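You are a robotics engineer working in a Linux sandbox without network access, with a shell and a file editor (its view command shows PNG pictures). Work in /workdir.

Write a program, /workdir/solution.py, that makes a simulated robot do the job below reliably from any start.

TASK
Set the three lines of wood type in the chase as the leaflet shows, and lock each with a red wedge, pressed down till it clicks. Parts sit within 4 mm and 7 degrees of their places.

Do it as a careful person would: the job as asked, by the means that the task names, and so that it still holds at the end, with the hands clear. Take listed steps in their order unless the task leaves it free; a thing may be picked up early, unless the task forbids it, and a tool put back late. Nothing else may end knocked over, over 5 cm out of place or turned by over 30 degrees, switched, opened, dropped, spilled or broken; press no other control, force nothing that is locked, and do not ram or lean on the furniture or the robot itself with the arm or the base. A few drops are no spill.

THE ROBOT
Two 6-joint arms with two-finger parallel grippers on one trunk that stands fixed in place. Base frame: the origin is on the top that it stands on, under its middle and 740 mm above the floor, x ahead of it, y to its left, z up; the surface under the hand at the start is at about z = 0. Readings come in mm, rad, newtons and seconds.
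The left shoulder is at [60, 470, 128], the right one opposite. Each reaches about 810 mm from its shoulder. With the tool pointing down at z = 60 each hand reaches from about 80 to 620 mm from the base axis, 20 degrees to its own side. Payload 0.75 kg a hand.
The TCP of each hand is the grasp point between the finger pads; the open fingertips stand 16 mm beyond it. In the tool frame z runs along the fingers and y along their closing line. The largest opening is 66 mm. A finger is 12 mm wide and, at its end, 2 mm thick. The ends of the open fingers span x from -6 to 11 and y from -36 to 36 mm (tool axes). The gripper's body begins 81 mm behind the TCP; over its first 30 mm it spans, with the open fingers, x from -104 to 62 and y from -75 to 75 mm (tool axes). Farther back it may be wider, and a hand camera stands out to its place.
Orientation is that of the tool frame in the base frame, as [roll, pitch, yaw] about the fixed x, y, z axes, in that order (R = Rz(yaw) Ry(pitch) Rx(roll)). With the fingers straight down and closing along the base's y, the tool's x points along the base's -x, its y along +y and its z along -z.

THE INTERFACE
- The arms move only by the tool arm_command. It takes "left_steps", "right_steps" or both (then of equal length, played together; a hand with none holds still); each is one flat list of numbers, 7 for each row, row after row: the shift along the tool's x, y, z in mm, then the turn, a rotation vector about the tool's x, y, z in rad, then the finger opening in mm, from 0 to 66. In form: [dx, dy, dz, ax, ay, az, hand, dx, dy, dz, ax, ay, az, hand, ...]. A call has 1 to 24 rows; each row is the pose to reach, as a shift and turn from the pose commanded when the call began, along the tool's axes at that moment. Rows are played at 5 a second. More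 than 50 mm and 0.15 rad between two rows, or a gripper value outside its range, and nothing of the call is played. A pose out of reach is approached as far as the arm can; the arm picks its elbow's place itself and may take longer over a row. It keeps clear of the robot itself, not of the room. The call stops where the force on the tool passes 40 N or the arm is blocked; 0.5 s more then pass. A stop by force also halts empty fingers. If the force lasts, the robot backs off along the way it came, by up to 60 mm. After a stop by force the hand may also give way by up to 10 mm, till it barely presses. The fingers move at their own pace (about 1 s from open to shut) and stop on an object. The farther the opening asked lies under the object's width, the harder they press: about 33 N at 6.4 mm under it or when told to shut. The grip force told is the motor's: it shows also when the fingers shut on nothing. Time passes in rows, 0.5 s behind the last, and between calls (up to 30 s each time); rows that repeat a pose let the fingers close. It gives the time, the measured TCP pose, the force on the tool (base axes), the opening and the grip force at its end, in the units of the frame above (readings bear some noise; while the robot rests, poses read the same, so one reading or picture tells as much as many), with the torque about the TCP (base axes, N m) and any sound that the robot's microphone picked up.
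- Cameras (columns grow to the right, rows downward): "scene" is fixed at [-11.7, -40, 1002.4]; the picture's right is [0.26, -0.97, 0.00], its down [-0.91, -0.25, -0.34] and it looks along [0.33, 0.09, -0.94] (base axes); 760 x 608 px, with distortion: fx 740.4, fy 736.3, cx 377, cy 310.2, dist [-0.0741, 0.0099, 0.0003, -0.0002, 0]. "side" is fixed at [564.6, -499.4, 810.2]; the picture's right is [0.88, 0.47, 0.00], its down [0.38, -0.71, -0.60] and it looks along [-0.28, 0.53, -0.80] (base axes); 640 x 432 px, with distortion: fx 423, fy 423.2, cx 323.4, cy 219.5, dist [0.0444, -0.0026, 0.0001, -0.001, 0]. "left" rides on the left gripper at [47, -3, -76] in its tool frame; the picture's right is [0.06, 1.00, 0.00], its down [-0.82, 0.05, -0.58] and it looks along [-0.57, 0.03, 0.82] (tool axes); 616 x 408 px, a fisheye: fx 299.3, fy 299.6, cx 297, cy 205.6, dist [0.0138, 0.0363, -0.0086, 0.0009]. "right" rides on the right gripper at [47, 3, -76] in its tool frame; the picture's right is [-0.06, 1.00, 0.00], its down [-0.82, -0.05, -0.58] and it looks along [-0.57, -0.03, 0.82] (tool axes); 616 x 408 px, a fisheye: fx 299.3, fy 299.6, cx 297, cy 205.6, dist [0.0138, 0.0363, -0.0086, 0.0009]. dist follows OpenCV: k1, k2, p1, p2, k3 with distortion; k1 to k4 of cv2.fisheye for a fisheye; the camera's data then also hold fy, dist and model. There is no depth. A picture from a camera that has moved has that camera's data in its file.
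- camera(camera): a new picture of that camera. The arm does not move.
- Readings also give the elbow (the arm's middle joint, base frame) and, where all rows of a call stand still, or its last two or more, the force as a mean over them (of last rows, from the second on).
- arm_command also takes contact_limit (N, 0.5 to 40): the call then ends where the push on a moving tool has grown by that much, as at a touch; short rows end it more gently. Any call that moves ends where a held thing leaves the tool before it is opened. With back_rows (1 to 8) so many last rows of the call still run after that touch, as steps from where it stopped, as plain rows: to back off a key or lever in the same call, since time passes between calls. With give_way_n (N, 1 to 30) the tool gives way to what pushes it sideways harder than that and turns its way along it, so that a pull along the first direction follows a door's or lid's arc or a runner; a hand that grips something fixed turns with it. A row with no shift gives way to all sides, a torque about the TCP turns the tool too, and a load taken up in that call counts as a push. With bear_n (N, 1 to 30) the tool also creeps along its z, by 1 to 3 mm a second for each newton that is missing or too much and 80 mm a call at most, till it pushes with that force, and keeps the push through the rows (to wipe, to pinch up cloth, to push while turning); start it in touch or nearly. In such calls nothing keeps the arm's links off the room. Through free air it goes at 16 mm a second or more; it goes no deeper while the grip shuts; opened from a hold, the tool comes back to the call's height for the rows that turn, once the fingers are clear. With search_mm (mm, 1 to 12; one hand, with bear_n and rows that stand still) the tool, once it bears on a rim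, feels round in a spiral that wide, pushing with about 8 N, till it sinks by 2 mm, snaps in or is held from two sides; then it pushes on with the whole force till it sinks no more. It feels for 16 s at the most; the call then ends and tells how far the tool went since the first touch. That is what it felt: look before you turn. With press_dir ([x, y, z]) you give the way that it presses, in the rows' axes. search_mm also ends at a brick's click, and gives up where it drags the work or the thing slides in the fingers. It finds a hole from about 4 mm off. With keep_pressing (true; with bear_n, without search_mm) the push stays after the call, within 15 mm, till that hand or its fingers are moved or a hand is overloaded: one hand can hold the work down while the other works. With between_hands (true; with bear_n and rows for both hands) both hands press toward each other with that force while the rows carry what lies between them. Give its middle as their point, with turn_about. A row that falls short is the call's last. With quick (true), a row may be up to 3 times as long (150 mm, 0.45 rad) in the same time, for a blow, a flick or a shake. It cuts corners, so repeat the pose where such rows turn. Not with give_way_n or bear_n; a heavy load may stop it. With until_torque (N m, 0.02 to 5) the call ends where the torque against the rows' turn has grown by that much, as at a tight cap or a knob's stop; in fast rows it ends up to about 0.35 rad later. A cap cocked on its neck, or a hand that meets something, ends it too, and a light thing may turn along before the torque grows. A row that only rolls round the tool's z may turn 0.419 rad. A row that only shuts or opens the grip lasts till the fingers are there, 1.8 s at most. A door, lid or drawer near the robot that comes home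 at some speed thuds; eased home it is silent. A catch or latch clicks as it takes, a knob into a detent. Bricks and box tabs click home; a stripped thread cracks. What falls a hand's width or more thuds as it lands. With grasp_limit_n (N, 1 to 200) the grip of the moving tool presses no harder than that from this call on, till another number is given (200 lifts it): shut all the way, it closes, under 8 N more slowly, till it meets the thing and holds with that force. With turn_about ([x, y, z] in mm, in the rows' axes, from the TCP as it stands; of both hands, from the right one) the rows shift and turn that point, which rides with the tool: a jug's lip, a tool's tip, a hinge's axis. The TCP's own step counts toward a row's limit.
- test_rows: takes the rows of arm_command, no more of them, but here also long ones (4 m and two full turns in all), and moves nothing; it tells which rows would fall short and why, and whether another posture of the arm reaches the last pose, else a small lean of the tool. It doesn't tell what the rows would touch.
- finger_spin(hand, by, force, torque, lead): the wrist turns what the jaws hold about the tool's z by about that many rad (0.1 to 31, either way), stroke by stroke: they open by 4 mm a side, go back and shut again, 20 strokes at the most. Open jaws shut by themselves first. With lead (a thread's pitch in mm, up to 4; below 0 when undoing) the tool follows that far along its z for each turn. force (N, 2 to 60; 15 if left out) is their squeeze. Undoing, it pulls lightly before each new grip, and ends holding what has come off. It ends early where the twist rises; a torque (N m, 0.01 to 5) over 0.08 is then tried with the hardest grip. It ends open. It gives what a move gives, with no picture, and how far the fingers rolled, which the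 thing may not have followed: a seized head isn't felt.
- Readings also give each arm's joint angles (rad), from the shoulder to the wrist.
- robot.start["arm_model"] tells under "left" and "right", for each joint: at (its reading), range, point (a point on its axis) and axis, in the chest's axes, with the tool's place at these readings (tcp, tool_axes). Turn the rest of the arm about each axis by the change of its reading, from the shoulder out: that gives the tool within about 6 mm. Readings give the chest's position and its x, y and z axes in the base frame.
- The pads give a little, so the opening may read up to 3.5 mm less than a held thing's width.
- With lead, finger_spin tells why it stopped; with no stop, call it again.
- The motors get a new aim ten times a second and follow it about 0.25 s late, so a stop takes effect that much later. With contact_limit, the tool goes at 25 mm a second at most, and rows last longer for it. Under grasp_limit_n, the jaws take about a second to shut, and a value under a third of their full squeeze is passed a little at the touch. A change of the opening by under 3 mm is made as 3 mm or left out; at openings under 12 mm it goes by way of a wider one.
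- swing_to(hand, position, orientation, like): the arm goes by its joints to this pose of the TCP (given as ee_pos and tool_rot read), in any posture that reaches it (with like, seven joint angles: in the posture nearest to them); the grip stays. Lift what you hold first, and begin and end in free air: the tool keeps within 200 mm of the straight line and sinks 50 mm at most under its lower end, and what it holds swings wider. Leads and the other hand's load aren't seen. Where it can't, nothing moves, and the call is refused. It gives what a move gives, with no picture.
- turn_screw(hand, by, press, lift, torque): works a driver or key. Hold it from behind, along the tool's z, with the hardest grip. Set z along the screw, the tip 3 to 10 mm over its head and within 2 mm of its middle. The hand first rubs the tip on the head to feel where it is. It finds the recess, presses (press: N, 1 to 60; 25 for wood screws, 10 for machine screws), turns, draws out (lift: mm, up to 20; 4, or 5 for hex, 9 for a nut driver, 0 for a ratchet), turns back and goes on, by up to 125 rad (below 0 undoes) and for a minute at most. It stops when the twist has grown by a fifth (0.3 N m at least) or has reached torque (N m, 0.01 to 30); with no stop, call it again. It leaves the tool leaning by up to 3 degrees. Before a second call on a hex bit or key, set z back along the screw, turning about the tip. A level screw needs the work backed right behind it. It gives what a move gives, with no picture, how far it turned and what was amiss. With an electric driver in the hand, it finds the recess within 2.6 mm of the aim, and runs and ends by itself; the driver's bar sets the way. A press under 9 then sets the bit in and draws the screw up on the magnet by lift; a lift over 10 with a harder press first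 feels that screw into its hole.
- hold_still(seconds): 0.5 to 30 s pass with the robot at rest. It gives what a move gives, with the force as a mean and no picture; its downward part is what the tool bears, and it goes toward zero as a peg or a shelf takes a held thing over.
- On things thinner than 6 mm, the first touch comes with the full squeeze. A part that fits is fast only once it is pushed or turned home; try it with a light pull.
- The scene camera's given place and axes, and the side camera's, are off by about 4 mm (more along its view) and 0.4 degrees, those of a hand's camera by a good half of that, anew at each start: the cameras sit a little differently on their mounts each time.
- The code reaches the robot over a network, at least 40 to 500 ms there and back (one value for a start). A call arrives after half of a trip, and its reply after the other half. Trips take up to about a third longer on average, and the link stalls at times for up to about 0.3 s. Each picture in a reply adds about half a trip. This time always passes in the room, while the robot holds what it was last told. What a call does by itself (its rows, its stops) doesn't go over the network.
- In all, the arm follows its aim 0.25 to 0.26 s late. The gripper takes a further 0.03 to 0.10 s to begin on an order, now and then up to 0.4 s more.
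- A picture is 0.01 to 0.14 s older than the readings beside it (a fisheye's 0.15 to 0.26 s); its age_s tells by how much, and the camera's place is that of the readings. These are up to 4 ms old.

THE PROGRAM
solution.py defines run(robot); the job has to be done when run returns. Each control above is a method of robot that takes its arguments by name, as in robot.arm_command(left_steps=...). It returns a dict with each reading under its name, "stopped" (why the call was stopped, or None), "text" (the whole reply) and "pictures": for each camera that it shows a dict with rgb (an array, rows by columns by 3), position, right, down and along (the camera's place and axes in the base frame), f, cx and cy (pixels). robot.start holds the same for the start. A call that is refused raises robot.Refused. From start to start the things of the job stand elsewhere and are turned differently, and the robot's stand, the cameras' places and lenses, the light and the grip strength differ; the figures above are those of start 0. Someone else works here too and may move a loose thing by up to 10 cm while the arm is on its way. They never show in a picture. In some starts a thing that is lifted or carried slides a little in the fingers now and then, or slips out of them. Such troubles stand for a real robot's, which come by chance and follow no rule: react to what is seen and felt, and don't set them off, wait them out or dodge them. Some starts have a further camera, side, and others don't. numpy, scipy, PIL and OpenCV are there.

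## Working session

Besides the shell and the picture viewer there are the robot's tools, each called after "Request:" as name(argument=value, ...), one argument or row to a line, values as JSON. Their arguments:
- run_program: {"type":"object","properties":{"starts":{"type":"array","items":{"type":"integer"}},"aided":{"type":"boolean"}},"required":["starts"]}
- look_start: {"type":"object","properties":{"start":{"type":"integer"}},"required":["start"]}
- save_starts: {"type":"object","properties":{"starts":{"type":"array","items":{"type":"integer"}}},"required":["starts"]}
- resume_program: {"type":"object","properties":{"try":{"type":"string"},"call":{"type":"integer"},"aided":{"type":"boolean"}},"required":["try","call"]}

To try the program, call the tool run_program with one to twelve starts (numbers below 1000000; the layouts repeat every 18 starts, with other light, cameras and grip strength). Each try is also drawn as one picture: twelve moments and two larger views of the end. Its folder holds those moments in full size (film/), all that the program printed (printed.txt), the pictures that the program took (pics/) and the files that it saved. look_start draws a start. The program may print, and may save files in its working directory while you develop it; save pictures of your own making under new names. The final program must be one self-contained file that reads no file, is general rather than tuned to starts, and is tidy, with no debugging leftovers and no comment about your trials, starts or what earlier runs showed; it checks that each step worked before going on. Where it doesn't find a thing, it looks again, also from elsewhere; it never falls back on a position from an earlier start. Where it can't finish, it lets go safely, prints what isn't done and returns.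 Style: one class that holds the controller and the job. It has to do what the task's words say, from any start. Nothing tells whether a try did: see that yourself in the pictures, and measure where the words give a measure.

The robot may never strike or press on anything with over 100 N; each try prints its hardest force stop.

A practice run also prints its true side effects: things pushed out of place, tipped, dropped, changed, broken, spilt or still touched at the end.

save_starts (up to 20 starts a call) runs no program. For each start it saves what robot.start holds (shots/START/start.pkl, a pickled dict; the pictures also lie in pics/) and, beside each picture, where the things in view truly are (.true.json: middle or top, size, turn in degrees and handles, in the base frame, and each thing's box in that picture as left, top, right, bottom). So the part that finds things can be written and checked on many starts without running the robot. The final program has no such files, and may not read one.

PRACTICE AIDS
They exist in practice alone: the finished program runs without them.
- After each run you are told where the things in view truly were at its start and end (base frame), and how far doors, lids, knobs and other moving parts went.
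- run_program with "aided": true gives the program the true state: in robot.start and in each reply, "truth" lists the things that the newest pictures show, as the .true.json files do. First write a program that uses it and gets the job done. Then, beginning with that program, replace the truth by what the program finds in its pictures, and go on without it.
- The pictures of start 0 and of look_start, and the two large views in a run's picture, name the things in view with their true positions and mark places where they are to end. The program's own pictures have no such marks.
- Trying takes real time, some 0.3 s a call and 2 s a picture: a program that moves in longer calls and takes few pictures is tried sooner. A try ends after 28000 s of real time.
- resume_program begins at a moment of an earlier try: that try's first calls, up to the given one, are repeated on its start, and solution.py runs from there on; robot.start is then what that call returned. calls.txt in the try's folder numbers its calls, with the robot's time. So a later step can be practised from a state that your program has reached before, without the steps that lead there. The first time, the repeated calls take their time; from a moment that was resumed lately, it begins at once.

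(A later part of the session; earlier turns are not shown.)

```bash
cd /workdir && sed -n 1,470p parts/b_class.py
```

```text
class Typesetter:
    """The controller and the job. A step that fails raises RuntimeError and is then planned anew."""

    SLACK = np.array([0.7, 0.7, 0.7, 0.004, 0.004, 0.004])      # what an arm's error model leaves over
    LOOSE = np.array([1.0, 1.0, 0.0, 0.0, 0.0, 0.02])           # a part sliding on its support
    IN_HAND = np.array([1.5, 0.3, 1.5, 0.015, 0.05, 0.015])
    SQUEEZE = 22.0

    def __init__(self, robot):
        self.robot = robot
        self.state, self.cov = np.zeros(0), np.zeros((0, 0))
        self.parts, self.lost_at, self.spots, self.chase = [], [], [], None
        self.fixed_cameras = {
            name: self.add_body(make_view(picture).stated, (4, 4, 6, 0.008, 0.008, 0.008))
            for name, picture in robot.start["pictures"].items() if name in ("scene", "side")}
        self.arms = [self.add_arm("right", -1), self.add_arm("left", 1)]
        self.slots = self.lay_out_slots()

    @staticmethod
    def lay_out_slots():
        letters, wedges = [], []
        for number, line in enumerate(LINES):
            end, before, y = HALF_LENGTH, None, PITCH * (1 - number)
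            for kind in line + ("wedge",):
                width, _, height = size_of(kind)
                x = (end - HALF_LENGTH) / 2 if kind == "wedge" else end - width / 2
                before = Record(kind=kind, line=number + 1, before=before, part=None, done=False,
                                frame=shift(x, y, FLOOR + height / 2))
                (wedges if kind == "wedge" else letters).append(before)
                end -= width
        return letters + wedges

    # ------------------------------------------------------------------------------------ the filter

    def add_body(self, base, sigma, parent=None, **more):
        """Adds a frame whose pose on its parent is base, but for errors that the filter estimates."""
        index = len(self.state) + np.arange(len(sigma))
        self.state = np.r_[self.state, np.zeros(len(sigma))]
        self.cov = block_diag(self.cov, np.diag(np.square(sigma)))
        return Record(base=base, index=index, parent=parent, **more)

    def add_arm(self, name, side):
        start = self.robot.start
        shoulder = shift(*np.add(start["chest position"], start["arm_model"][name]["point"][1]))
        read = self.read_pose(start, name)
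        q = inverse(inv(shoulder) @ read)
        stand = self.add_body(shoulder, (4, 4, 4, 0.004, 0.004, 0.004))
        links = self.add_body(None, [0.03] * 3 + [0.05] * 3 + [0.01] * 6 + [0.004] * 3, stand, q=q)
        flange = self.add_body(EYE, (1, 1, 1, 0.02, 0.02, 0.02), links)
        tool = self.add_body(EYE, self.SLACK, flange)
        camera = self.add_body(inv(read) @ make_view(start["pictures"][name]).stated,
                               (2, 2, 2.5, 0.005, 0.005, 0.005), tool)
        return Record(name=name, side=side, stand=stand, links=links, tool=tool, camera=camera,
                      aim=q + friction(q)[0], lead=np.zeros(6), opening=WIDE, width=start[name + "_gripper_width"],
                      held=None, parked=False, calibrated=False, finger_looks=0)

    def add_part(self, kind, frame):
        part = self.add_body(frame, (8, 8, 3, 0.004, 0.004, 0.1), kind=kind, seen=1, missed=0, sighted=True,
                             expected=True, tracked=kind != "wedge", levelled=False, outlines=[])
        self.parts.append(part)
        return part

    def forget(self, part):
        self.parts = [other for other in self.parts if other is not part]
        if part.seen > 1:
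            self.lost_at.append(self.place(part)[:3, 3])
        for slot in self.slots:
            if slot.part is part:
                slot.part, slot.done = None, False

    def restart(self, body, parent, frame, sigma):
        """Gives a body a new parent and a fresh estimate; frame is its pose in the room."""
        body.parent, body.base = parent, inv(self.place(parent)) @ frame
        self.state[body.index] = self.cov[body.index] = self.cov[:, body.index] = 0
        self.cov[body.index, body.index] = np.square(sigma)

    def loosen(self, body, sigma):
        """Widens a body's uncertainty; sigma is taken along the axes that the body has when upright."""
        turn = self.place(body)[:3, :3].T @ spin(Z, heading(self.place(body)))[:3, :3]
        spread = block_diag(turn, turn) * sigma
        self.cov[np.ix_(body.index, body.index)] += spread @ spread.T

    @staticmethod
    def on_parent(body, errors):
        if body.base is None:
            return forward(body.q + joint_errors(body.q) @ errors)
        return body.base @ nudge(errors)

    def place(self, body, state=None):
        if body is None:
            return EYE
        state = self.state if state is None else state
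        return self.place(body.parent, state) @ self.on_parent(body, state[body.index])

    def between(self, origin, body, state=None):
        return inv(self.place(origin, state)) @ self.place(body, state)

    def sensitivity(self, body, state, known):
        """How a body moves in the room with each of the estimated errors."""
        if body is None:
            return np.zeros((6, len(state)))
        if id(body) not in known:
            errors = state[body.index]
            back = inv(self.on_parent(body, errors))
            moves = np.array([back @ self.on_parent(body, errors + step) for step in 1e-6 * np.eye(len(errors))])
            own = 1e6 * moves[:, [0, 1, 2, 2, 0, 1], [3, 3, 3, 1, 2, 0]].T
            known[id(body)] = self.sensitivity(body.parent, state, known).copy()
            known[id(body)][:, body.index] += adjoint(self.place(body, state)) @ own
        return known[id(body)]

    def motion(self, camera, body, state, known):
        """How a body moves before a camera, along its own axes, with each of the estimated errors."""
        return adjoint(inv(self.place(body, state))) @ (self.sensitivity(body, state, known)
                                                        - self.sensitivity(camera, state, known))

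    def evidence(self, view, frame, sight):
        """What a sight tells of its body's pose: an information matrix and its pull on that pose."""
        def seen_at(moved):
            return sight.weights @ (project(view, moved, sight.points) - sight.pixels).ravel()

        misfit = seen_at(frame)
        slopes = np.array([seen_at(frame @ nudge(step)) - misfit for step in 1e-5 * np.eye(6)]) * 1e5
        trusted = slopes / (1 + (misfit / sight.outlier) ** 2)
        information = trusted @ slopes.T
        limit = inv(np.eye(6) + information * np.square((0.08, 0.08, 0.2, 0.002, 0.002, 0.001)))
        return limit @ information, -limit @ trusted @ misfit

    def fuse(self, view, camera, sights, state):
        """An iterated Kalman update, begun at state. A part that is far from where it was is taken as moved."""
        for _ in range(3):
            known, prior = {}, self.cov.copy()
            information, pull = np.zeros_like(prior), np.zeros(len(state))
            for sight in sights:
                motion = self.motion(camera, sight.body, state, known)
                own, own_pull = self.evidence(view, self.between(camera, sight.body, state), sight)
                own_pull += own @ motion @ (state - self.state)
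                spread = own + own @ motion @ self.cov @ motion.T @ own + 1e-6 * np.eye(6)
                if hasattr(sight.body, "kind") and own_pull @ np.linalg.solve(spread, own_pull) > 40:
                    prior[sight.body.index, sight.body.index] += np.square((5, 5, 3, 0.1, 0.1, 0.1))
                information += motion.T @ own @ motion
                pull += motion.T @ own_pull
            cov = np.linalg.solve(np.eye(len(state)) + prior @ information, prior)
            state = self.state + cov @ pull
        return state, (cov + cov.T) / 2

    def settle_levels(self):
        """A part whose height is known well enough stands on a board, like most, or else on the table."""
        blocks = [part for part in self.parts if part.parent is None and part.tracked]
        for part in blocks:
            frame = self.place(part)
            row = np.zeros(len(self.state))
            row[part.index[:3]] = part.base[Z, :3]
            level, variance = self.level_under(part.kind, frame), row @ self.cov @ row
            error = level - underside(part.kind, frame)
            witnesses = sum(other.levelled and norm(self.place(other)[:3, 3] - frame[:3, 3]) < 250 for other in blocks)
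            if not part.levelled and variance < 1.5 ** 2 and abs(error) < 2 and (level > 0 or witnesses > 2):
                gain = self.cov @ row / (variance + 0.3 ** 2)
                self.state, self.cov = self.state + gain * error, self.cov - np.outer(gain, row @ self.cov)
                part.levelled = True

    @staticmethod
    def level_under(kind, frame):
        return BOARD if underside(kind, frame) > BOARD / 2 else 0.0

    # ------------------------------------------------------------------------------------ seeing

    def hidden(self, camera, body, points, state):
        """Which points of a body lie behind other parts."""
        eye, ends = self.place(camera, state)[:3, 3], apply(self.place(body, state), points)
        result = np.zeros(len(points), bool)
        for part in self.parts:
            if part is not body:
                back = inv(self.place(part, state))
                start = apply(back, eye)
                rays, half = apply(back, ends) - start + 1e-9, size_of(part.kind) / 2 + (1, 1, 0)
                half[Z] -= 0 if part.kind == "wedge" else 1.2
                cuts = np.array([(-half - start) / rays, (half - start) / rays])
                enter, leave = cuts.min(0).max(1), cuts.max(0).min(1)
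                result |= (enter < leave) & (enter < 1) & (leave > 0)
        return result

    def in_plain_view(self, view, camera, part, state):
        frame = self.between(camera, part, state)
        points = np.array(list(itertools.product((-1, 0, 1), (-1, 0, 1), (0,)))) * (size_of(part.kind) / 2 - 4)
        if part.kind != "wedge":
            points[:, Z] = FACE
            if not self.faces_camera(view, frame @ shift(0, 0, FACE)):
                return False
        return (frame[Z, 3] > 0 and norm(frame[:3, 3]) < 330 and not is_blind(view, project(view, frame, points)).any()
                and not self.hidden(camera, part, points, state).any())

    @staticmethod
    def faces_camera(view, face):
        return -unit(face[:3, 3]) @ face[:3, Z] > 0.45 and pixels_per_mm(view, face) > 0.8

    def edge_sight(self, view, camera, body, edges, reach, state):
        if len(edges) < 4:
            return None
        found, pixels, normals = find_edges(view, self.between(camera, body, state), edges, reach)
        if body is not camera.parent:
            found &= ~self.hidden(camera, body, edges[:, :3], state)
        if found.sum() < 4:
            return None
        return Record(body=body, points=edges[found, :3], pixels=pixels[found], outlier=reach / 2,
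                      weights=block_diag(*normals[found]) / 0.5)

    def glyph_sight(self, view, part, face, reach):
        """Finds a block's face near that pose before the camera."""
        angles = (-0.24, -0.12, 0, 0.12, 0.24) if reach > 4 else (0,)
        score, _, face = search_glyphs(view, face, (part.kind,), reach, angles)[0]
        sight = align_glyph(view, face, part.kind) if score > 0.5 else None
        if sight is None or sight.score < 0.76:
            return None
        return Record(body=part, outlier=np.inf, **vars(sight))

    def agreement(self, view, camera, sight):
        """How many of a sight's edge points lie on the estimated edges."""
        if sight is None:
            return 0
        pixels = project(view, self.between(camera, sight.body), sight.points)
        return int((abs(sight.weights @ (pixels - sight.pixels).ravel()) < 2.5).sum())

    def observe(self, view, camera, arm=None, state=None):
        """Updates the filter with everything that a picture shows, looking ever nearer to the estimate."""
        bodies = self.parts + [self.chase]
        known, doubts = {}, {}
        for body in bodies:
            motion = self.motion(camera, body, self.state, known)
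            sigma = np.sqrt(np.diag(motion @ self.cov @ motion.T))
            doubts[id(body)] = 3 * np.hypot(sigma[:3].max(), sigma[5] * (70 if body is self.chase else 10))
        state, cov, sights = self.state if state is None else state, self.cov, {}
        for stage in range(4):
            for body in bodies:
                frame, doubt = self.between(camera, body, state), doubts[id(body)]
                reach = max(3, int(min(doubt * view.focal[0] / norm(frame[:3, 3]) + 4, 16) / 1.8 ** stage))
                if body is self.chase:
                    edges = chase_edges(inv(frame)[:3, 3])
                    sights[id(body)] = self.edge_sight(view, camera, body, edges, reach, state)
                elif not (arm and body.tracked and self.in_plain_view(view, camera, body, state)):
                    continue
                elif body.kind == "wedge":
                    edges = wedge_edges(view, frame)
                    if body.parent is self.chase:
                        edges = edges[apply(self.between(self.chase, body, state), edges[:, :3])[:, Z] > WALL + 1]
                    sights[id(body)] = self.edge_sight(view, camera, body, edges, reach, state)
                elif stage < 2 and not sights.get(id(body)):
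                    sights[id(body)] = self.glyph_sight(view, body, frame @ shift(0, 0, FACE), int(min(doubt + 3, 18)))
            state, cov = self.fuse(view, camera, [sight for sight in sights.values() if sight], state)
        self.state, self.cov = state, cov
        self.chase.sighted = self.agreement(view, camera, sights[id(self.chase)]) >= 25
        for part in self.parts:
            sight = sights.get(id(part))
            part.sighted = self.agreement(view, camera, sight) >= 8 if part.kind == "wedge" else sight is not None
            part.expected = arm is not None and self.in_plain_view(view, camera, part, state)

    def measure_fingers(self, view, arm):
        """The fingertips show how the camera sits on the hand."""
        state, edges = self.state, finger_edges(arm.width)
        for reach in (4, 3) if arm.finger_looks else (18, 9, 5, 3):
            sight = self.edge_sight(view, arm.camera, arm.tool, edges, reach, state)
            if sight is None:
                return
            state, cov = self.fuse(view, arm.camera, [sight], state)
        before, self.state = self.state, state
        if self.agreement(view, arm.camera, sight) >= 32:
            self.cov = cov
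            arm.finger_looks += 1
        else:
            self.state = before

    def align_with_chase(self, view, camera, reach, angles):
        """Finds the chase round its expected pose, and gives an estimate that agrees with that, or None."""
        score, frame = search_chase(view, self.between(camera, self.chase) @ shift(0, 0, 8), reach, angles)
        if score < 0.55:
            return None
        points = np.array([(60, 0, 0), (-60, 0, 0), (0, 60, 0), (0, -60, 0)])
        sight = Record(body=self.chase, points=points + (0, 0, 8), pixels=project(view, frame, points),
                       weights=np.eye(8) / 4, outlier=np.inf)
        return self.fuse(view, camera, [sight], self.state)[0]

    def look(self, arm, find_chase=False):
        """Takes a picture with a hand's camera and brings the map up to date."""
        view = make_view(self.robot.camera(camera=arm.name)["pictures"][arm.name])
        if arm.finger_looks < 4 and not arm.held:
            self.measure_fingers(view, arm)
        mask_fingers(view, self.between(arm.camera, arm.tool), arm.width)
        guess = self.align_with_chase(view, arm.camera, 64, np.arange(-0.28, 0.3, 0.04)) if find_chase else None
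        self.observe(view, arm.camera, arm, guess)
        if arm.calibrated:
            self.find_wedges(view, arm.camera)
            self.tally()
            self.find_blocks(view, arm.camera)
            self.settle_levels()
        return view

    def tally(self):
        """Drops the loose parts that are no longer where they were."""
        for part in self.parts:
            if part.sighted:
                part.seen, part.missed = part.seen + 1, 0
            elif part.expected and part.parent is None:
                part.missed += 1
                if part.missed >= min(part.seen, 2):
                    self.forget(part)

    def is_known(self, camera, point):
        """Whether the line of sight to a point at the height of the faces runs into a part on the map."""
        ray = point - self.place(camera)[:3, 3]
        return self.hidden(camera, None, [point - 11 * ray / ray[Z]], self.state)[0]

    def is_in_chase(self, point, margin=0):
        return (abs(apply(inv(self.place(self.chase)), point)[:2]) < np.add(OUTER, margin)).all()

    @staticmethod
    def is_in_work_area(point):
        return 60 < point[X] < (LEAFLET_FOOT + 25 if abs(point[Y]) < LEAFLET_HALF else 620) and abs(point[Y]) < 580

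    def read_block(self, view, face):
        """Tells which face lies near that pose before the camera: its kind and pose, or None."""
        matches = search_glyphs(view, face, GLYPHS, 8, np.arange(36) * np.pi / 18)[:3]
        matches = [(align_glyph(view, face, kind).score, kind, face) for score, kind, face in matches if score > 0.6]
        score, kind, face = max(matches, key=lambda match: match[0], default=(0, None, None))
        return (kind, face) if score > 0.84 else None

    def find_blocks(self, view, camera):
        eye, sights = self.place(camera), []
        plane = shift(eye[X, 3], eye[Y, 3], BOARD + size_of("E")[Z] / 2 + FACE - 0.5)
        for spot in apply(plane, dark_spots(view, inv(eye) @ plane, 2.8 * (eye[Z, 3] - plane[Z, 3]))):
            face = inv(eye) @ shift(*spot)
            if (not self.is_in_work_area(spot) or self.is_known(camera, spot) or self.is_in_chase(spot)
                    or unit(eye[:3, 3] - spot)[Z] < 0.62):
                continue
            match = self.read_block(view, face)
            if match is None or self.is_known(camera, (eye @ match[1])[:3, 3]):
                continue
            part = self.add_part(match[0], eye @ match[1] @ shift(0, 0, -FACE))
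            sight = self.in_plain_view(view, camera, part, self.state) and self.glyph_sight(view, part, match[1], 2)
            if sight:
                sights.append(sight)
            else:
                self.forget(part)
        self.state, self.cov = self.fuse(view, camera, sights, self.state)

    def find_wedges(self, view, camera):
        eye = self.place(camera)
        for outline in red_outlines(view):
            middle = unproject(view, eye, [outline.middle], BOARD + 8)[0]
            distance = norm(middle - eye[:3, 3])
            wedges = [part for part in self.parts if part.kind == "wedge"]
            if (not 380 < outline.area * (distance / view.focal[0]) ** 2 < 1400 or distance > 330
                    or not self.is_in_work_area(middle) or self.is_in_chase(middle)):
                continue
            pixels = [project(view, self.between(camera, wedge), (0, 0, 0)) for wedge in wedges]
            wedge = next((wedge for wedge, pixel in zip(wedges, pixels)
                          if norm(pixel - outline.middle) < 0.8 * np.sqrt(outline.area)), None)
            if wedge is None:
                rim = unproject(view, eye, outline.pixels, BOARD + 8)[:, :2]
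                long_axis = np.linalg.svd(rim - rim.mean(0), full_matrices=False)[2][0]
                fits = fit_wedge([(view, eye, outline.pixels)], middle, np.arctan2(-long_axis[X], long_axis[Y]))
                if fits[0][0] > 1.5:
                    continue
                wedge = self.add_part("wedge", fits[0][1])
                wedge.seen = 0
            wedge.sighted |= not wedge.tracked
            wedge.outlines = wedge.outlines[-3:] + [(view, eye, outline.pixels)]

    # ------------------------------------------------------------------------------------ moving

    @staticmethod
    def read_pose(reply, name):
        return pose(Rotation.from_euler("xyz", reply[name + "_tool_rot"]).as_matrix(), reply[name + "_ee_pos"])

    def note_pose(self, arm, read):
        """Takes over a read pose. The farther the arm has gone, the less its old slack tells."""
        q = inverse(inv(arm.stand.base) @ read)
        kept, index = np.exp(-norm(q - arm.links.q) / 0.4 - 0.02), arm.tool.index
        arm.links.q = q
        self.state[index] *= kept
        self.cov[index] *= kept
        self.cov[:, index] *= kept
        self.cov[index, index] += (1 - kept ** 2) * self.SLACK ** 2

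    def solver(self, arm):
        """A function that gives the joint readings at which the tool truly has a pose."""
        before, after = inv(self.place(arm.stand)), inv(self.between(arm.links, arm.tool))
        errors = self.state[arm.links.index]

        def joints(tool, least_bend=0.2):
            q = inverse(before @ tool @ after, least_bend)
            return q - joint_errors(q - errors[:6]) @ errors
        return joints

    def command(self, arm, rows, **options):
        reply = self.robot.arm_command(**{arm.name + "_steps": np.ravel(rows).tolist()}, **options)
        self.note_pose(arm, self.read_pose(reply, arm.name))
        arm.width, arm.parked = reply[arm.name + "_gripper_width"], False
        if reply["stopped"]:
            arm.aim = arm.links.q + friction(arm.links.q)[0]
        if arm.held and arm.width < self.SQUEEZE + 2:
            part, arm.held = arm.held, None
            self.forget(part)
            raise RuntimeError(f"the {part.kind} slipped out of the fingers")
        return reply

    def drive(self, arm, path, touching=False):
        """Plays a path of joint angles, with each joint's command ahead of it by that joint's friction."""
        last, aims = arm.links.q, [arm.aim]
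        for q in path:
            sag, band = friction(q)
            arm.lead, last = np.clip(arm.lead + (q - last) / 0.0015, -1, 1), q
            aim = q + sag + arm.lead * band
            step = twist_of(inv(forward(aims[-1])) @ forward(aim))
            count = int(max(norm(step[:3]) / 45, norm(step[3:]) / 0.135, abs(aim - aims[-1]).max() / 0.2)) + 1
            aims += list(np.linspace(aims[-1], aim, count + 1)[1:])
        aims = aims[1:] + aims[-1:]
        for chunk in np.array_split(aims, (len(aims) + 23) // 24):
            back, arm.aim = inv(forward(arm.aim)), chunk[-1]
            reply = self.command(arm, [np.r_[twist_of(back @ forward(aim)), arm.opening] for aim in chunk])
            if reply["stopped"] or not touching and abs(arm.links.q - chunk[-1]).max() > 0.15:
                arm.aim = arm.links.q + friction(arm.links.q)[0]
                raise RuntimeError(f"the {arm.name} arm was held up: {reply['stopped']}")
        if not touching:
            arm.aim = arm.aim + 0.25 * (arm.links.q + sag + arm.lead * band - arm.aim)

    def straight(self, arm, poses, step):
        """Joint angles along straight lines through these poses of the tool."""
        joints, path = self.solver(arm), []
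        for start, end in zip(poses, poses[1:]):
            twist = twist_of(inv(start) @ end)
            count = int(max(norm(twist[:3]), 250 * norm(twist[3:])) / step) + 1
            path += [joints(start @ nudge(twist * (i + 1) / count)) for i in range(count)]
        return path

    def move(self, arm, *goals, step=7, touching=False):
        self.drive(arm, self.straight(arm, (self.place(arm.tool),) + goals, step), touching)

    def tip_error(self, arm, goal):
        """The way from the fingertips to where they are at the goal: across and along their closing line, and up."""
        way = apply(goal, (0, 0, TIP + 6)) - apply(self.place(arm.tool), (0, 0, TIP + 6))
        return apply(spin(Z, -heading(goal)), way)

    def correct(self, arm, goal, tolerance):
        """Moves again till the tool is that near to the goal."""
        for _ in range(3):
            if (abs(self.tip_error(arm, goal)) > tolerance).any():
                self.move(arm, goal)

    def lowest(self, arm, tool):
        """The height of the lowest point of the fingertips and what they hold."""
        tips = apply(tool, np.r_[TIP_CORNERS + (0, 35, 0), TIP_CORNERS - (0, 35, 0)])[:, Z].min()
        return min(tips, underside(arm.held.kind, tool @ self.between(arm.tool, arm.held))) if arm.held else tips

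    def travel(self, arm, goal, opening=None):
        """Takes an arm to a goal, once the other one is out of its way."""
        for other in self.arms:
            if other is not arm and not other.parked:
                self.park(other)
        self.swing(arm, goal, opening)

    def swing(self, arm, goal, opening):
        """Goes up, across in joint space by the clearest of several arcs, and down to the goal."""
        start, joints = self.place(arm.tool), self.solver(arm)
        above = [raised(tool, max(SKYLINE + 28 - self.lowest(arm, tool), 8)) for tool in (start, goal)]
        ends = [joints(tool, 0.3) for tool in above]
        shares = np.linspace(0, 1, int(abs(ends[1] - ends[0]).max() / 0.12) + 5)
        shares = (shares + (1 - np.cos(np.pi * shares)) / 2)[:, None] / 2
        before, after = self.place(arm.stand), self.between(arm.links, arm.tool)

        def arc(bow):
```

```bash
cd /workdir && sed -n 470,932p parts/b_class.py
```

```text
        def arc(bow):
            return ends[0] + shares * (ends[1] - ends[0]) + np.sin(np.pi * shares) * (0, bow[0], bow[1], 0, 0, 0)

        def risk(bow):
            tools = [before @ forward(q + joint_errors(q) @ self.state[arm.links.index]) @ after for q in arc(bow)]
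            return 10 * norm(bow) + sum(max(room_depth(tool) + 15, 0) + 3 * max(SKYLINE + 22 - self.lowest(arm, tool), 0)
                                        for tool in tools[1:-1])

        bow = min(((0, 0), (-0.05, 0), (-0.12, 0.05), (-0.25, 0.15), (-0.25, 0.3), (-0.45, 0.4), (0, -0.1)), key=risk)
        rise = self.straight(arm, (start, above[0]), 14)
        if opening is not None and opening != arm.opening and self.lowest(arm, start) < SKYLINE + 3:
            self.drive(arm, rise)
            rise = []
        arm.opening = arm.opening if opening is None else opening
        self.drive(arm, rise + list(arc(bow)[1:]) + self.straight(arm, (above[1], goal), 7))

    def park(self, arm):
        self.swing(arm, shift(200, 430 * arm.side, 250) @ spin(Y, np.pi), None if arm.held else WIDE)
        arm.parked = True

    def set_fingers(self, arm, opening):
        arm.opening = opening
        for _ in range(3):
            self.command(arm, [[0] * 6 + [opening]] * 2)
            if opening <= self.SQUEEZE or arm.width > opening - 1.5:
                return
        raise RuntimeError(f"the {arm.name} fingers did not open")

    def relax(self, arm):
        """Takes the push off the arm, so that it stays where it is when the fingers open."""
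        q = arm.links.q
        sag, band = friction(q)
        aim = q + sag + np.clip(arm.aim - q - sag, -0.7 * band, 0.7 * band)
        step = twist_of(inv(forward(arm.aim)) @ forward(aim))
        arm.lead = (aim - q - sag) / band
        count, arm.aim = int(max(norm(step[:3]) / 20, norm(step[3:]) / 0.1)) + 1, aim
        self.command(arm, [np.r_[step * (i + 1) / count, arm.opening] for i in range(count)])

    # ------------------------------------------------------------------------------------ planning

    @staticmethod
    def effort(joints, tool, rise=0):
        """How awkward a pose of the tool is; infinite where it, or the pose that far above it, is out of reach."""
        margins = np.array([np.minimum(q - JOINT_LOW, JOINT_HIGH - q) for q in (joints(tool), joints(raised(tool, rise)))])
        if margins.min() < 0:
            return np.inf
        lean = np.arccos(np.clip(-tool[Z, Z], -1, 1))
        return (4 * lean ** 2 + 0.5 * max(-tool[Z, X], 0) + 0.5 * np.square(np.maximum(1 - margins.min(0) / 0.25, 0)).sum()
                + 0.2 * max(room_depth(tool) + 6, 0))

    def view_from(self, arm, point, distance, yaws=np.arange(12) * np.pi / 6, slant=0.2):
        """Brings a hand's camera to that distance from a point. Tells whether the arm can do so."""
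        ahead = arm.camera.base[:3, 3] + distance * np.array([-np.sin(slant), 0, np.cos(slant)])
        joints = self.solver(arm)
        tools = [flat(*point, yaw) @ spin(Y, np.pi + lean) @ shift(*-ahead)
                 for yaw in yaws for lean in (0, -0.25, 0.25, -0.5)]
        costs = [self.effort(joints, tool) + 0.3 * abs(joints(tool) - arm.links.q).max()
                 if self.lowest(arm, tool) > SKYLINE + 10 else np.inf for tool in tools]
        if min(costs) > 6:
            return False
        self.travel(arm, tools[int(np.argmin(costs))], WIDE)
        return True

    def obstacles(self, part):
        """Points along the top edges of the other parts and of the chase."""
        square = np.array([(x, y, 0) for x in np.linspace(-1, 1, 7) for y in np.linspace(-1, 1, 7)])
        clouds = [apply(self.place(self.chase), square * (*OUTER, 0) + (0, 0, WALL))]
        for other in self.parts:
            if other is not part:
                frame = self.place(other)
                upright = flat(*frame[:2, 3], apply(frame, corners_of(other.kind))[:, Z].max() - 1.5, heading(frame))
                clouds.append(apply(upright, square * (abs(inv(upright)[:3, :3] @ frame[:3, :3]) @ size_of(other.kind) / 2)))
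        return np.concatenate(clouds)

    @staticmethod
    def fit_fingers(tool, obstacles):
        """The opening at which the hand best keeps clear of the obstacles, and how far it still intrudes."""
        points = apply(inv(tool), obstacles)
        depths = {opening: max(hand_depth(points, opening).max() + 1.5, 0) for opening in (42, 39, 36)}
        opening = min(depths, key=lambda opening: depths[opening] - 0.25 * opening)
        return opening, depths[opening]

    def floor_at(self, kind, frame):
        """How low the fingertips may go beside a part."""
        return WALL + 2.4 if self.is_in_chase(frame[:3, 3]) else underside(kind, frame) + 3

    def grips(self, kind, start, goal):
        """Poses of the tool on a part, closing along its y axis, that suit both where it is and where it goes."""
        rolls = [np.arctan2(-frame[Z, X], frame[Z, Z]) for frame in (start, goal)]
        turn = (rolls[1] - rolls[0] + np.pi) % (2 * np.pi) - np.pi
        if abs(turn) > 2:
            return
        leans = np.radians((-5, 0, 5)) + turn / 2 if abs(turn) > 1 else np.radians((0, -10, 10, -20, 20, -30, 30))
        floors = [self.floor_at(kind, frame) for frame in (start, goal)]
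        centre, depth = (0, 0, 4), 6
        if kind == "wedge":
            centre, depth = ((-1.5, 0, 5), 4) if floors[1] > WALL else ((0, 0, 1), 4)
        for lean, flip in itertools.product(leans, (0, np.pi)):
            grip = shift(*centre) @ spin(Y, -lean - rolls[0]) @ spin(Z, flip) @ spin(Y, np.pi) @ shift(-PAD, 0, depth - TIP)
            back = max((floor - apply(frame @ grip, TIP_CORNERS)[:, Z].min()) / -(frame @ grip)[Z, Z]
                       for frame, floor in zip((start, goal), floors))
            yield grip @ shift(0, 0, -max(back, 0))

    def best_carry(self, kind, start, goal, solvers, obstacles):
        """The easiest way to take a part from start to goal in one grip, or None."""
        best = None
        for grip in self.grips(kind, start, goal):
            for arm, joints in zip(self.arms, solvers):
                cost = self.effort(joints, start @ grip, 36)
                cost += self.effort(joints, goal @ grip, 38) if cost < np.inf else 0
                if cost < (best.cost if best else np.inf):
                    cost += 0.3 * sum(self.fit_fingers(frame @ grip, obstacles)[1] for frame in (start, goal))
                    if best is None or cost < best.cost:
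                        best = Record(cost=cost, arm=arm, grip=grip, goal=goal)
        return best

    def plan(self, part, slot):
        """The first carry of the easiest route to a slot, straight or by way of a free spot, or None."""
        kind, start = part.kind, self.place(part)
        solvers, obstacles = [self.solver(arm) for arm in self.arms], self.obstacles(part)

        def onward(frame, targets):
            carries = [(self.best_carry(kind, frame, goal, solvers, obstacles), rest) for goal, rest in targets]
            carries = [Record(**vars(carry), total=carry.cost + 2.5 + rest) for carry, rest in carries if carry]
            return min(carries, key=lambda carry: carry.total, default=None)

        goal = self.place(self.chase) @ slot.frame
        goals = [(goal, 0), (goal @ spin(Z, np.pi), 0)] if kind in ("flower", "wedge") else [(goal, 0)]
        direct = onward(start, goals) if start[Z, Z] > 0.7 else None
        if direct and direct.total < 5.5:
            return Record(**vars(direct), slot=slot)
        upright, lying = [], []
        for spot, yaw in itertools.product(self.free_spots(part), np.arange(8) * np.pi / 4):
            frame = resting(kind, flat(*spot, yaw), spot[Z])
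            carry = onward(frame, goals)
            upright += [(frame, carry.total)] if carry else []
        if start[Z, Z] < 0.7:
            for (frame, rest), side in itertools.product(upright, (-1, 1)):
                rolled = resting(kind, frame @ spin(Y, side * np.pi / 2), underside(kind, frame))
                if start[Z, Z] < -0.7 or rolled[Z, X] * start[Z, X] > 0:
                    carry = onward(rolled, [(frame, rest)])
                    lying += [(rolled, carry.total)] if carry else []
        relay = onward(start, upright + lying)
        if direct and (relay is None or direct.total < relay.total):
            return Record(**vars(direct), slot=slot)
        return relay and Record(**vars(relay), slot=None)

    def map_free_spots(self, view, camera):
        """Notes the places where the picture shows bare table or bare board."""
        grid = raster(400, 640, 0.25) + (280, 0, BOARD / 2)
        pixels = project(view, inv(self.place(camera)), grid)
        colours = np.log(sample(cv2.GaussianBlur(view.image, (0, 0), 2), pixels) + 10)
        tint = colours[..., 0] - colours[..., 2]
        disc = cv2.getStructuringElement(cv2.MORPH_ELLIPSE, (17, 17))
        bare = ((cv2.morphologyEx(tint, cv2.MORPH_GRADIENT, disc) < 0.2)
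                & (cv2.morphologyEx(colours[..., 1], cv2.MORPH_GRADIENT, disc) < 0.4)
                & (cv2.dilate(is_blind(view, pixels).astype(np.uint8), disc) == 0))
        green = colours[..., 1] > colours[..., 0] + 0.1
        self.spots = [np.r_[point[:2], 0] for point in grid[bare & green]]

    def free_spots(self, part):
        """A few well spread spots clear of everything but that part, those in reach of both arms first."""
        others = np.array([self.place(other)[:2, 3] for other in self.parts if other is not part] + [(0, 0)])
        chosen = []
        for spot in sorted(self.spots, key=lambda spot: np.hypot(spot[X] - 60, abs(spot[Y]) + 470) - 0.3 * spot[X]):
            if (len(chosen) < 6 and all(norm(spot - other) > 50 for other in chosen) and norm(spot) > 125
                    and norm(others - spot[:2], axis=1).min() > 60 and not self.is_in_chase(spot, 42)):
                chosen.append(spot)
        return chosen

    # ------------------------------------------------------------------------------------ handling

    def pick(self, arm, part, grip):
        """Looks at a part from just above, takes it, and lifts it."""
        for attempt in range(4):
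            goal = self.place(part) @ grip
            hover = raised(goal, SKYLINE + 12 - self.lowest(arm, goal))
            if self.effort(self.solver(arm), goal, 30) == np.inf:
                raise RuntimeError(f"the {part.kind} is out of reach")
            opening = self.fit_fingers(goal, self.obstacles(part))[0]
            if attempt == 0:
                self.travel(arm, hover, opening)
            else:
                arm.opening = opening
                self.move(arm, hover)
            self.loosen(part, 2 * self.LOOSE)
            self.confirm(arm, part, self.look(arm))
            goal = self.place(part) @ grip
            if norm(self.tip_error(arm, goal)[:2]) < 4 and abs(twist_of(inv(goal) @ self.place(arm.tool))[5]) < 0.12:
                break
        else:
            raise RuntimeError(f"the hand did not come over the {part.kind}")
        self.move(arm, raised(goal, 14), goal)
        if self.tip_error(arm, goal)[Z] < -6:
            raise RuntimeError(f"a finger met something beside the {part.kind}")
        self.correct(arm, goal, (2.5, 2.5, 1.8))
        self.set_fingers(arm, self.SQUEEZE)
        if not -5 < arm.width - size_of(part.kind)[Y] < 1.5:
            self.set_fingers(arm, opening)
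            self.loosen(part, 5 * self.LOOSE)
            raise RuntimeError(f"the fingers missed the {part.kind}")
        held = self.between(arm.tool, part)
        square = Rotation.align_vectors([(0, np.sign(held[Y, Y]), 0)], [held[:3, Y]])[0].as_matrix()
        self.restart(part, arm.tool, self.place(arm.tool) @ pose(square @ held[:3, :3], held[:3, 3] * (1, 0, 1)),
                     self.IN_HAND)
        arm.held = part

    def confirm(self, arm, part, view):
        """Makes sure that a close picture shows the part, and that it is what it was taken for."""
        good = part.sighted
        if good and part.kind != "wedge":
            face = self.between(arm.camera, part) @ shift(0, 0, FACE)
            kind, read = self.read_block(view, face) or (None, face)
            good = kind == part.kind and (kind == "flower" or read[:3, X] @ face[:3, X] > 0.8)
        if not good:
            self.forget(part)
            self.find_blocks(view, arm.camera)
            raise RuntimeError(f"the {part.kind} is not where it was")

    def tool_for(self, arm, frame):
        """The pose of the tool that brings what it holds to that pose."""
        return frame @ self.between(arm.held, arm.tool)

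    def look_in_hand(self, arm, doubt):
        self.cov[arm.held.index, arm.held.index] += np.square(doubt * self.IN_HAND)
        self.look(arm)

    def let_go(self, arm, parent, level, sigma):
        """Opens the fingers, rises, and looks at how the part has come to rest."""
        part = arm.held
        self.relax(arm)
        frame, arm.held = self.place(part), None
        self.restart(part, parent, resting(part.kind, frame, level), sigma)
        part.levelled, part.outlines = False, []
        self.set_fingers(arm, 38)
        tool = self.place(arm.tool)
        self.move(arm, raised(tool, SKYLINE + 12 - self.lowest(arm, tool)))
        self.look(arm)

    def put_down(self, arm, goal):
        """Stands the held part on a free spot."""
        part, level = arm.held, underside(arm.held.kind, goal)
        self.travel(arm, self.tool_for(arm, raised(goal, SKYLINE + 8 - level)))
        self.look_in_hand(arm, 1)
        self.move(arm, self.tool_for(arm, raised(goal, 5)))
        self.move(arm, self.tool_for(arm, raised(goal, -2.5)), step=3, touching=True)
        self.let_go(arm, None, level, (2, 2, 0.3, 0.01, 0.01, 0.05))
        if not part.sighted:
            self.forget(part)
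            raise RuntimeError(f"the {part.kind} did not stay where it was put")

    def free_end(self, slot):
        """Where along its channel the type set before a slot ends."""
        if slot.before is None:
            return HALF_LENGTH
        return self.between(self.chase, slot.before.part)[X, 3] - size_of(slot.before.kind)[X] / 2

    def insert(self, arm, slot, goal):
        """Lowers the held part into its channel a little short of the slot, and slides it home."""
        part, wedge = arm.held, slot.kind == "wedge"
        turned = spin(Z, 0 if goal[:3, X] @ self.place(self.chase)[:3, X] > 0 else np.pi)

        def tool_at(back, height):
            return self.tool_for(arm, self.place(self.chase) @ shift(-back, 0, height) @ slot.frame @ turned)

        def short():
            if wedge:
                return slot.frame[X, 3] - (self.free_end(slot) - HALF_LENGTH) / 2
            return max(slot.frame[X, 3] + size_of(slot.kind)[X] / 2 - self.free_end(slot), 0) + 3.5

        self.travel(arm, tool_at(short(), SKYLINE + 4))
        self.loosen(self.chase, 0.3 * self.LOOSE)
        self.look_in_hand(arm, 1)
        if not self.chase.sighted:
            self.loosen(self.chase, 10 * self.LOOSE)
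            self.look(arm, find_chase=True)
        ready = SKYLINE - 4 if wedge else WALL - FLOOR + 3
        self.move(arm, tool_at(short(), SKYLINE - 1), tool_at(short(), ready + 4))
        self.look_in_hand(arm, 0.2)
        self.move(arm, tool_at(short(), ready))
        self.correct(arm, tool_at(short(), ready), (1.8, 1.2, 3))
        self.move(arm, tool_at(short(), 8 if wedge else 1.5), step=3.5, touching=True)
        if not wedge:
            self.move(arm, tool_at(-2, 0.5), step=2, touching=True)
        slot.part = part
        self.loosen(self.chase, self.LOOSE)
        for other in self.slots:
            if other.line == slot.line and other.part and other is not slot:
                self.loosen(other.part, np.array([0.7, 0.2, 0, 0, 0, 0.01]))
        level = max(underside(part.kind, self.place(part)), FLOOR) if wedge else FLOOR
        self.let_go(arm, self.chase, level, (2, 1, 1.5, 0.02, 0.02, 0.03))

    def sits_well(self, slot):
        """Whether the last picture shows a slot's part in its place."""
        offset = inv(slot.frame) @ self.between(self.chase, slot.part)
        if slot.kind in ("flower", "wedge") and offset[X, X] < 0:
            offset = offset @ spin(Z, np.pi)
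        return slot.part.sighted and (abs(twist_of(offset)) < (2.5, 2, 2.5, 0.1, 0.1, 0.1)).all()

    # ------------------------------------------------------------------------------------ the job

    def find_chase(self):
        """Looks for the chase with each fixed camera in turn."""
        for name, camera in list(self.fixed_cameras.items()) * 2:
            view = make_view(self.robot.camera(camera=name)["pictures"][name])
            plane = inv(self.place(camera)) @ shift(300, 0, 8)
            score, frame = search_chase(view, plane, 180, np.arange(90) * np.pi / 45)
            if score > 0.6:
                self.chase = self.add_body(raised(self.place(camera) @ frame, -8), (6, 6, 0, 0, 0, 0.05))
                self.observe(view, camera)
                self.map_free_spots(view, camera)
                return
        raise RuntimeError("the chase was not found")

    def calibrate(self, arm):
        """Looks at the chase in several postures, which shows the errors of the arm's readings."""
        middle = self.place(self.chase)[:3, 3]
        ahead = np.arctan2(*(middle - arm.stand.base[:3, 3])[[Y, X]])
        good = 0
        for distance, turn in ((230, 0), (190, 0.9), (170, 2.2), (170, -0.9), (170, -2.2), (220, 1.5), (220, -1.5)):
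            if good < 5 and self.view_from(arm, middle, distance, ahead + turn + np.array([-0.3, 0, 0.3]), 0.27):
                self.look(arm, find_chase=good < 3)
                good += self.chase.sighted
        if good < 2:
            raise RuntimeError(f"the {arm.name} camera does not find the chase")
        arm.calibrated = True

    def survey(self, arm, offset=0, yaws=np.array([0, -0.4, 0.4])):
        """Looks over the table on an arm's side."""
        rows = np.arange(190, 540, 80) + offset
        for x, y in [(x, 140) for x in rows] + [(x, 370) for x in rows[::-1]]:
            if self.view_from(arm, (x, (y + offset) * arm.side, SKYLINE), 230, yaws):
                self.look(arm)

    def loose(self, kind):
        return [part for part in self.parts if part.kind == kind and part.parent is None]

    def nearest_arm(self, point):
        return min(self.arms, key=lambda arm: norm(point - arm.stand.base[:3, 3]))

    def search(self, kind):
        """Looks for a part where things were lost, and then all over the table."""
        while self.lost_at and not self.loose(kind):
            point = np.r_[self.lost_at.pop()[:2], SKYLINE]
            for x, y in ((0, 0), (70, 0), (-70, 0), (0, 80), (0, -80)):
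                arm = self.nearest_arm(point + (x, y, 0))
                if not self.loose(kind) and self.view_from(arm, point + (x, y, 0), 220):
                    self.look(arm)
        for offset, arm in itertools.product((-40, 20), self.arms):
            if not self.loose(kind):
                self.survey(arm, offset, -arm.side * np.array([1.6, 1.2, 0.8]) if offset < 0 else np.array([0, -0.4, 0.4]))

    def inspect(self, wedge):
        """Looks at a wedge from its ends and sides till it is plain which way up it is."""
        wedge.outlines, wedge.tracked = [], False
        for turn in (0.5, 0, 1.5, 1, 0.25, 1.25):
            frame = self.place(wedge)
            arm, yaw = self.nearest_arm(frame[:3, 3]), heading(frame) + turn * np.pi
            if not self.view_from(arm, frame[:3, 3], 165, yaw + np.array([0, -0.25, 0.25]), 0.55):
                continue
            self.look(arm)
            if not any(part is wedge for part in self.parts):
                break
            if wedge.outlines:
                fits = fit_wedge(wedge.outlines, frame[:3, 3], heading(frame))
                best = fits[0][1]
                rival = next((misfit for misfit, other in fits if other[:3, Z] @ best[:3, Z] < 0.5), np.inf)
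                self.restart(wedge, None, best, np.array([2, 2, 2, 0.01, 0.01, 0.01]))
                self.loosen(wedge, 2 * self.LOOSE)
                if len(wedge.outlines) > 1 and rival > 1.6 * fits[0][0]:
                    wedge.tracked = True
                    return
        self.forget(wedge)
        raise RuntimeError("a wedge could not be made out")

    def advance(self, slot):
        """Carries a part one step nearer to sitting in a slot."""
        if slot.part is None and not self.loose(slot.kind):
            self.search(slot.kind)
        parts = [slot.part] if slot.part else self.loose(slot.kind)
        if not parts:
            raise RuntimeError(f"no {slot.kind} was found")
        if slot.kind == "wedge" and not slot.part:
            goal = (self.place(self.chase) @ slot.frame)[:3, 3]
            parts = [min(parts, key=lambda part: (not part.tracked, part.seen < 2, norm(self.place(part)[:3, 3] - goal)))]
            if not parts[0].tracked:
                self.inspect(parts[0])
        plans = [(self.plan(part, slot), part) for part in parts]
        plan, part = min(plans, key=lambda pair: pair[0].total if pair[0] else np.inf)
        if plan is None:
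            raise RuntimeError(f"no arm can take the {slot.kind} to its place")
        self.pick(plan.arm, part, plan.grip)
        slot.part = None
        if plan.slot is None:
            self.put_down(plan.arm, plan.goal)
        else:
            self.insert(plan.arm, slot, plan.goal)
            if slot.kind == "wedge":
                self.press(plan.arm, slot)
            slot.done = self.sits_well(slot)

    def press(self, arm, slot):
        """Presses a wedge down with the shut fingers."""
        wedge = slot.part
        frame = self.place(wedge)
        top = flat(*apply(frame, (0, 0, WEDGE[Z] / 2)), heading(self.place(self.chase)))
        joints = self.solver(arm)
        goal = min((top @ spin(Y, lean) @ spin(Z, flip) @ spin(Y, np.pi) @ shift(-PAD, 0, -TIP)
                    for lean in (0, -0.15, 0.15, -0.3, 0.3) for flip in (0, np.pi)),
                   key=lambda tool: self.effort(joints, tool, 15) + abs(joints(tool) - arm.links.q).max())
        self.set_fingers(arm, 12)
        self.move(arm, raised(goal, 5))
        self.correct(arm, raised(goal, 3), (1.5, 2, 2.5))
        for depth in (5, 10, 15, 20, 30, 40):
            self.move(arm, raised(goal, -depth), step=4, touching=True)
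        self.move(arm, raised(goal, 15))
        self.set_fingers(arm, 42)
        self.loosen(wedge, np.array([1, 0.3, 4, 0.02, 0.05, 0.02]))
        self.look(arm)

    def fill(self, slot):
        trouble = "it did not come to sit in its place"
        for _ in range(8):
            if slot.done:
                return
            try:
                self.advance(slot)
            except RuntimeError as error:
                trouble = error
                self.recover()
            if slot.done:
                return
        raise RuntimeError(f"the {slot.kind} of line {slot.line} could not be set: {trouble}")

    def recover(self):
        pass

    def prepare(self):
        for arm in self.arms:
            self.park(arm)
        self.find_chase()
        for arm in self.arms:
            self.look(arm)
            self.calibrate(arm)
            self.survey(arm)

    def run(self):
        try:
            self.prepare()
            for slot in self.slots:
                self.fill(slot)
        except (RuntimeError, self.robot.Refused) as error:
            print("Stopped:", error)
        for arm in self.arms:
            if not arm.parked:
                self.park(arm)
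        for slot in self.slots:
            if not slot.done:
                print(f"Not done: the {slot.kind} of line {slot.line}.")


def run(robot):
    Typesetter(robot).run()
```

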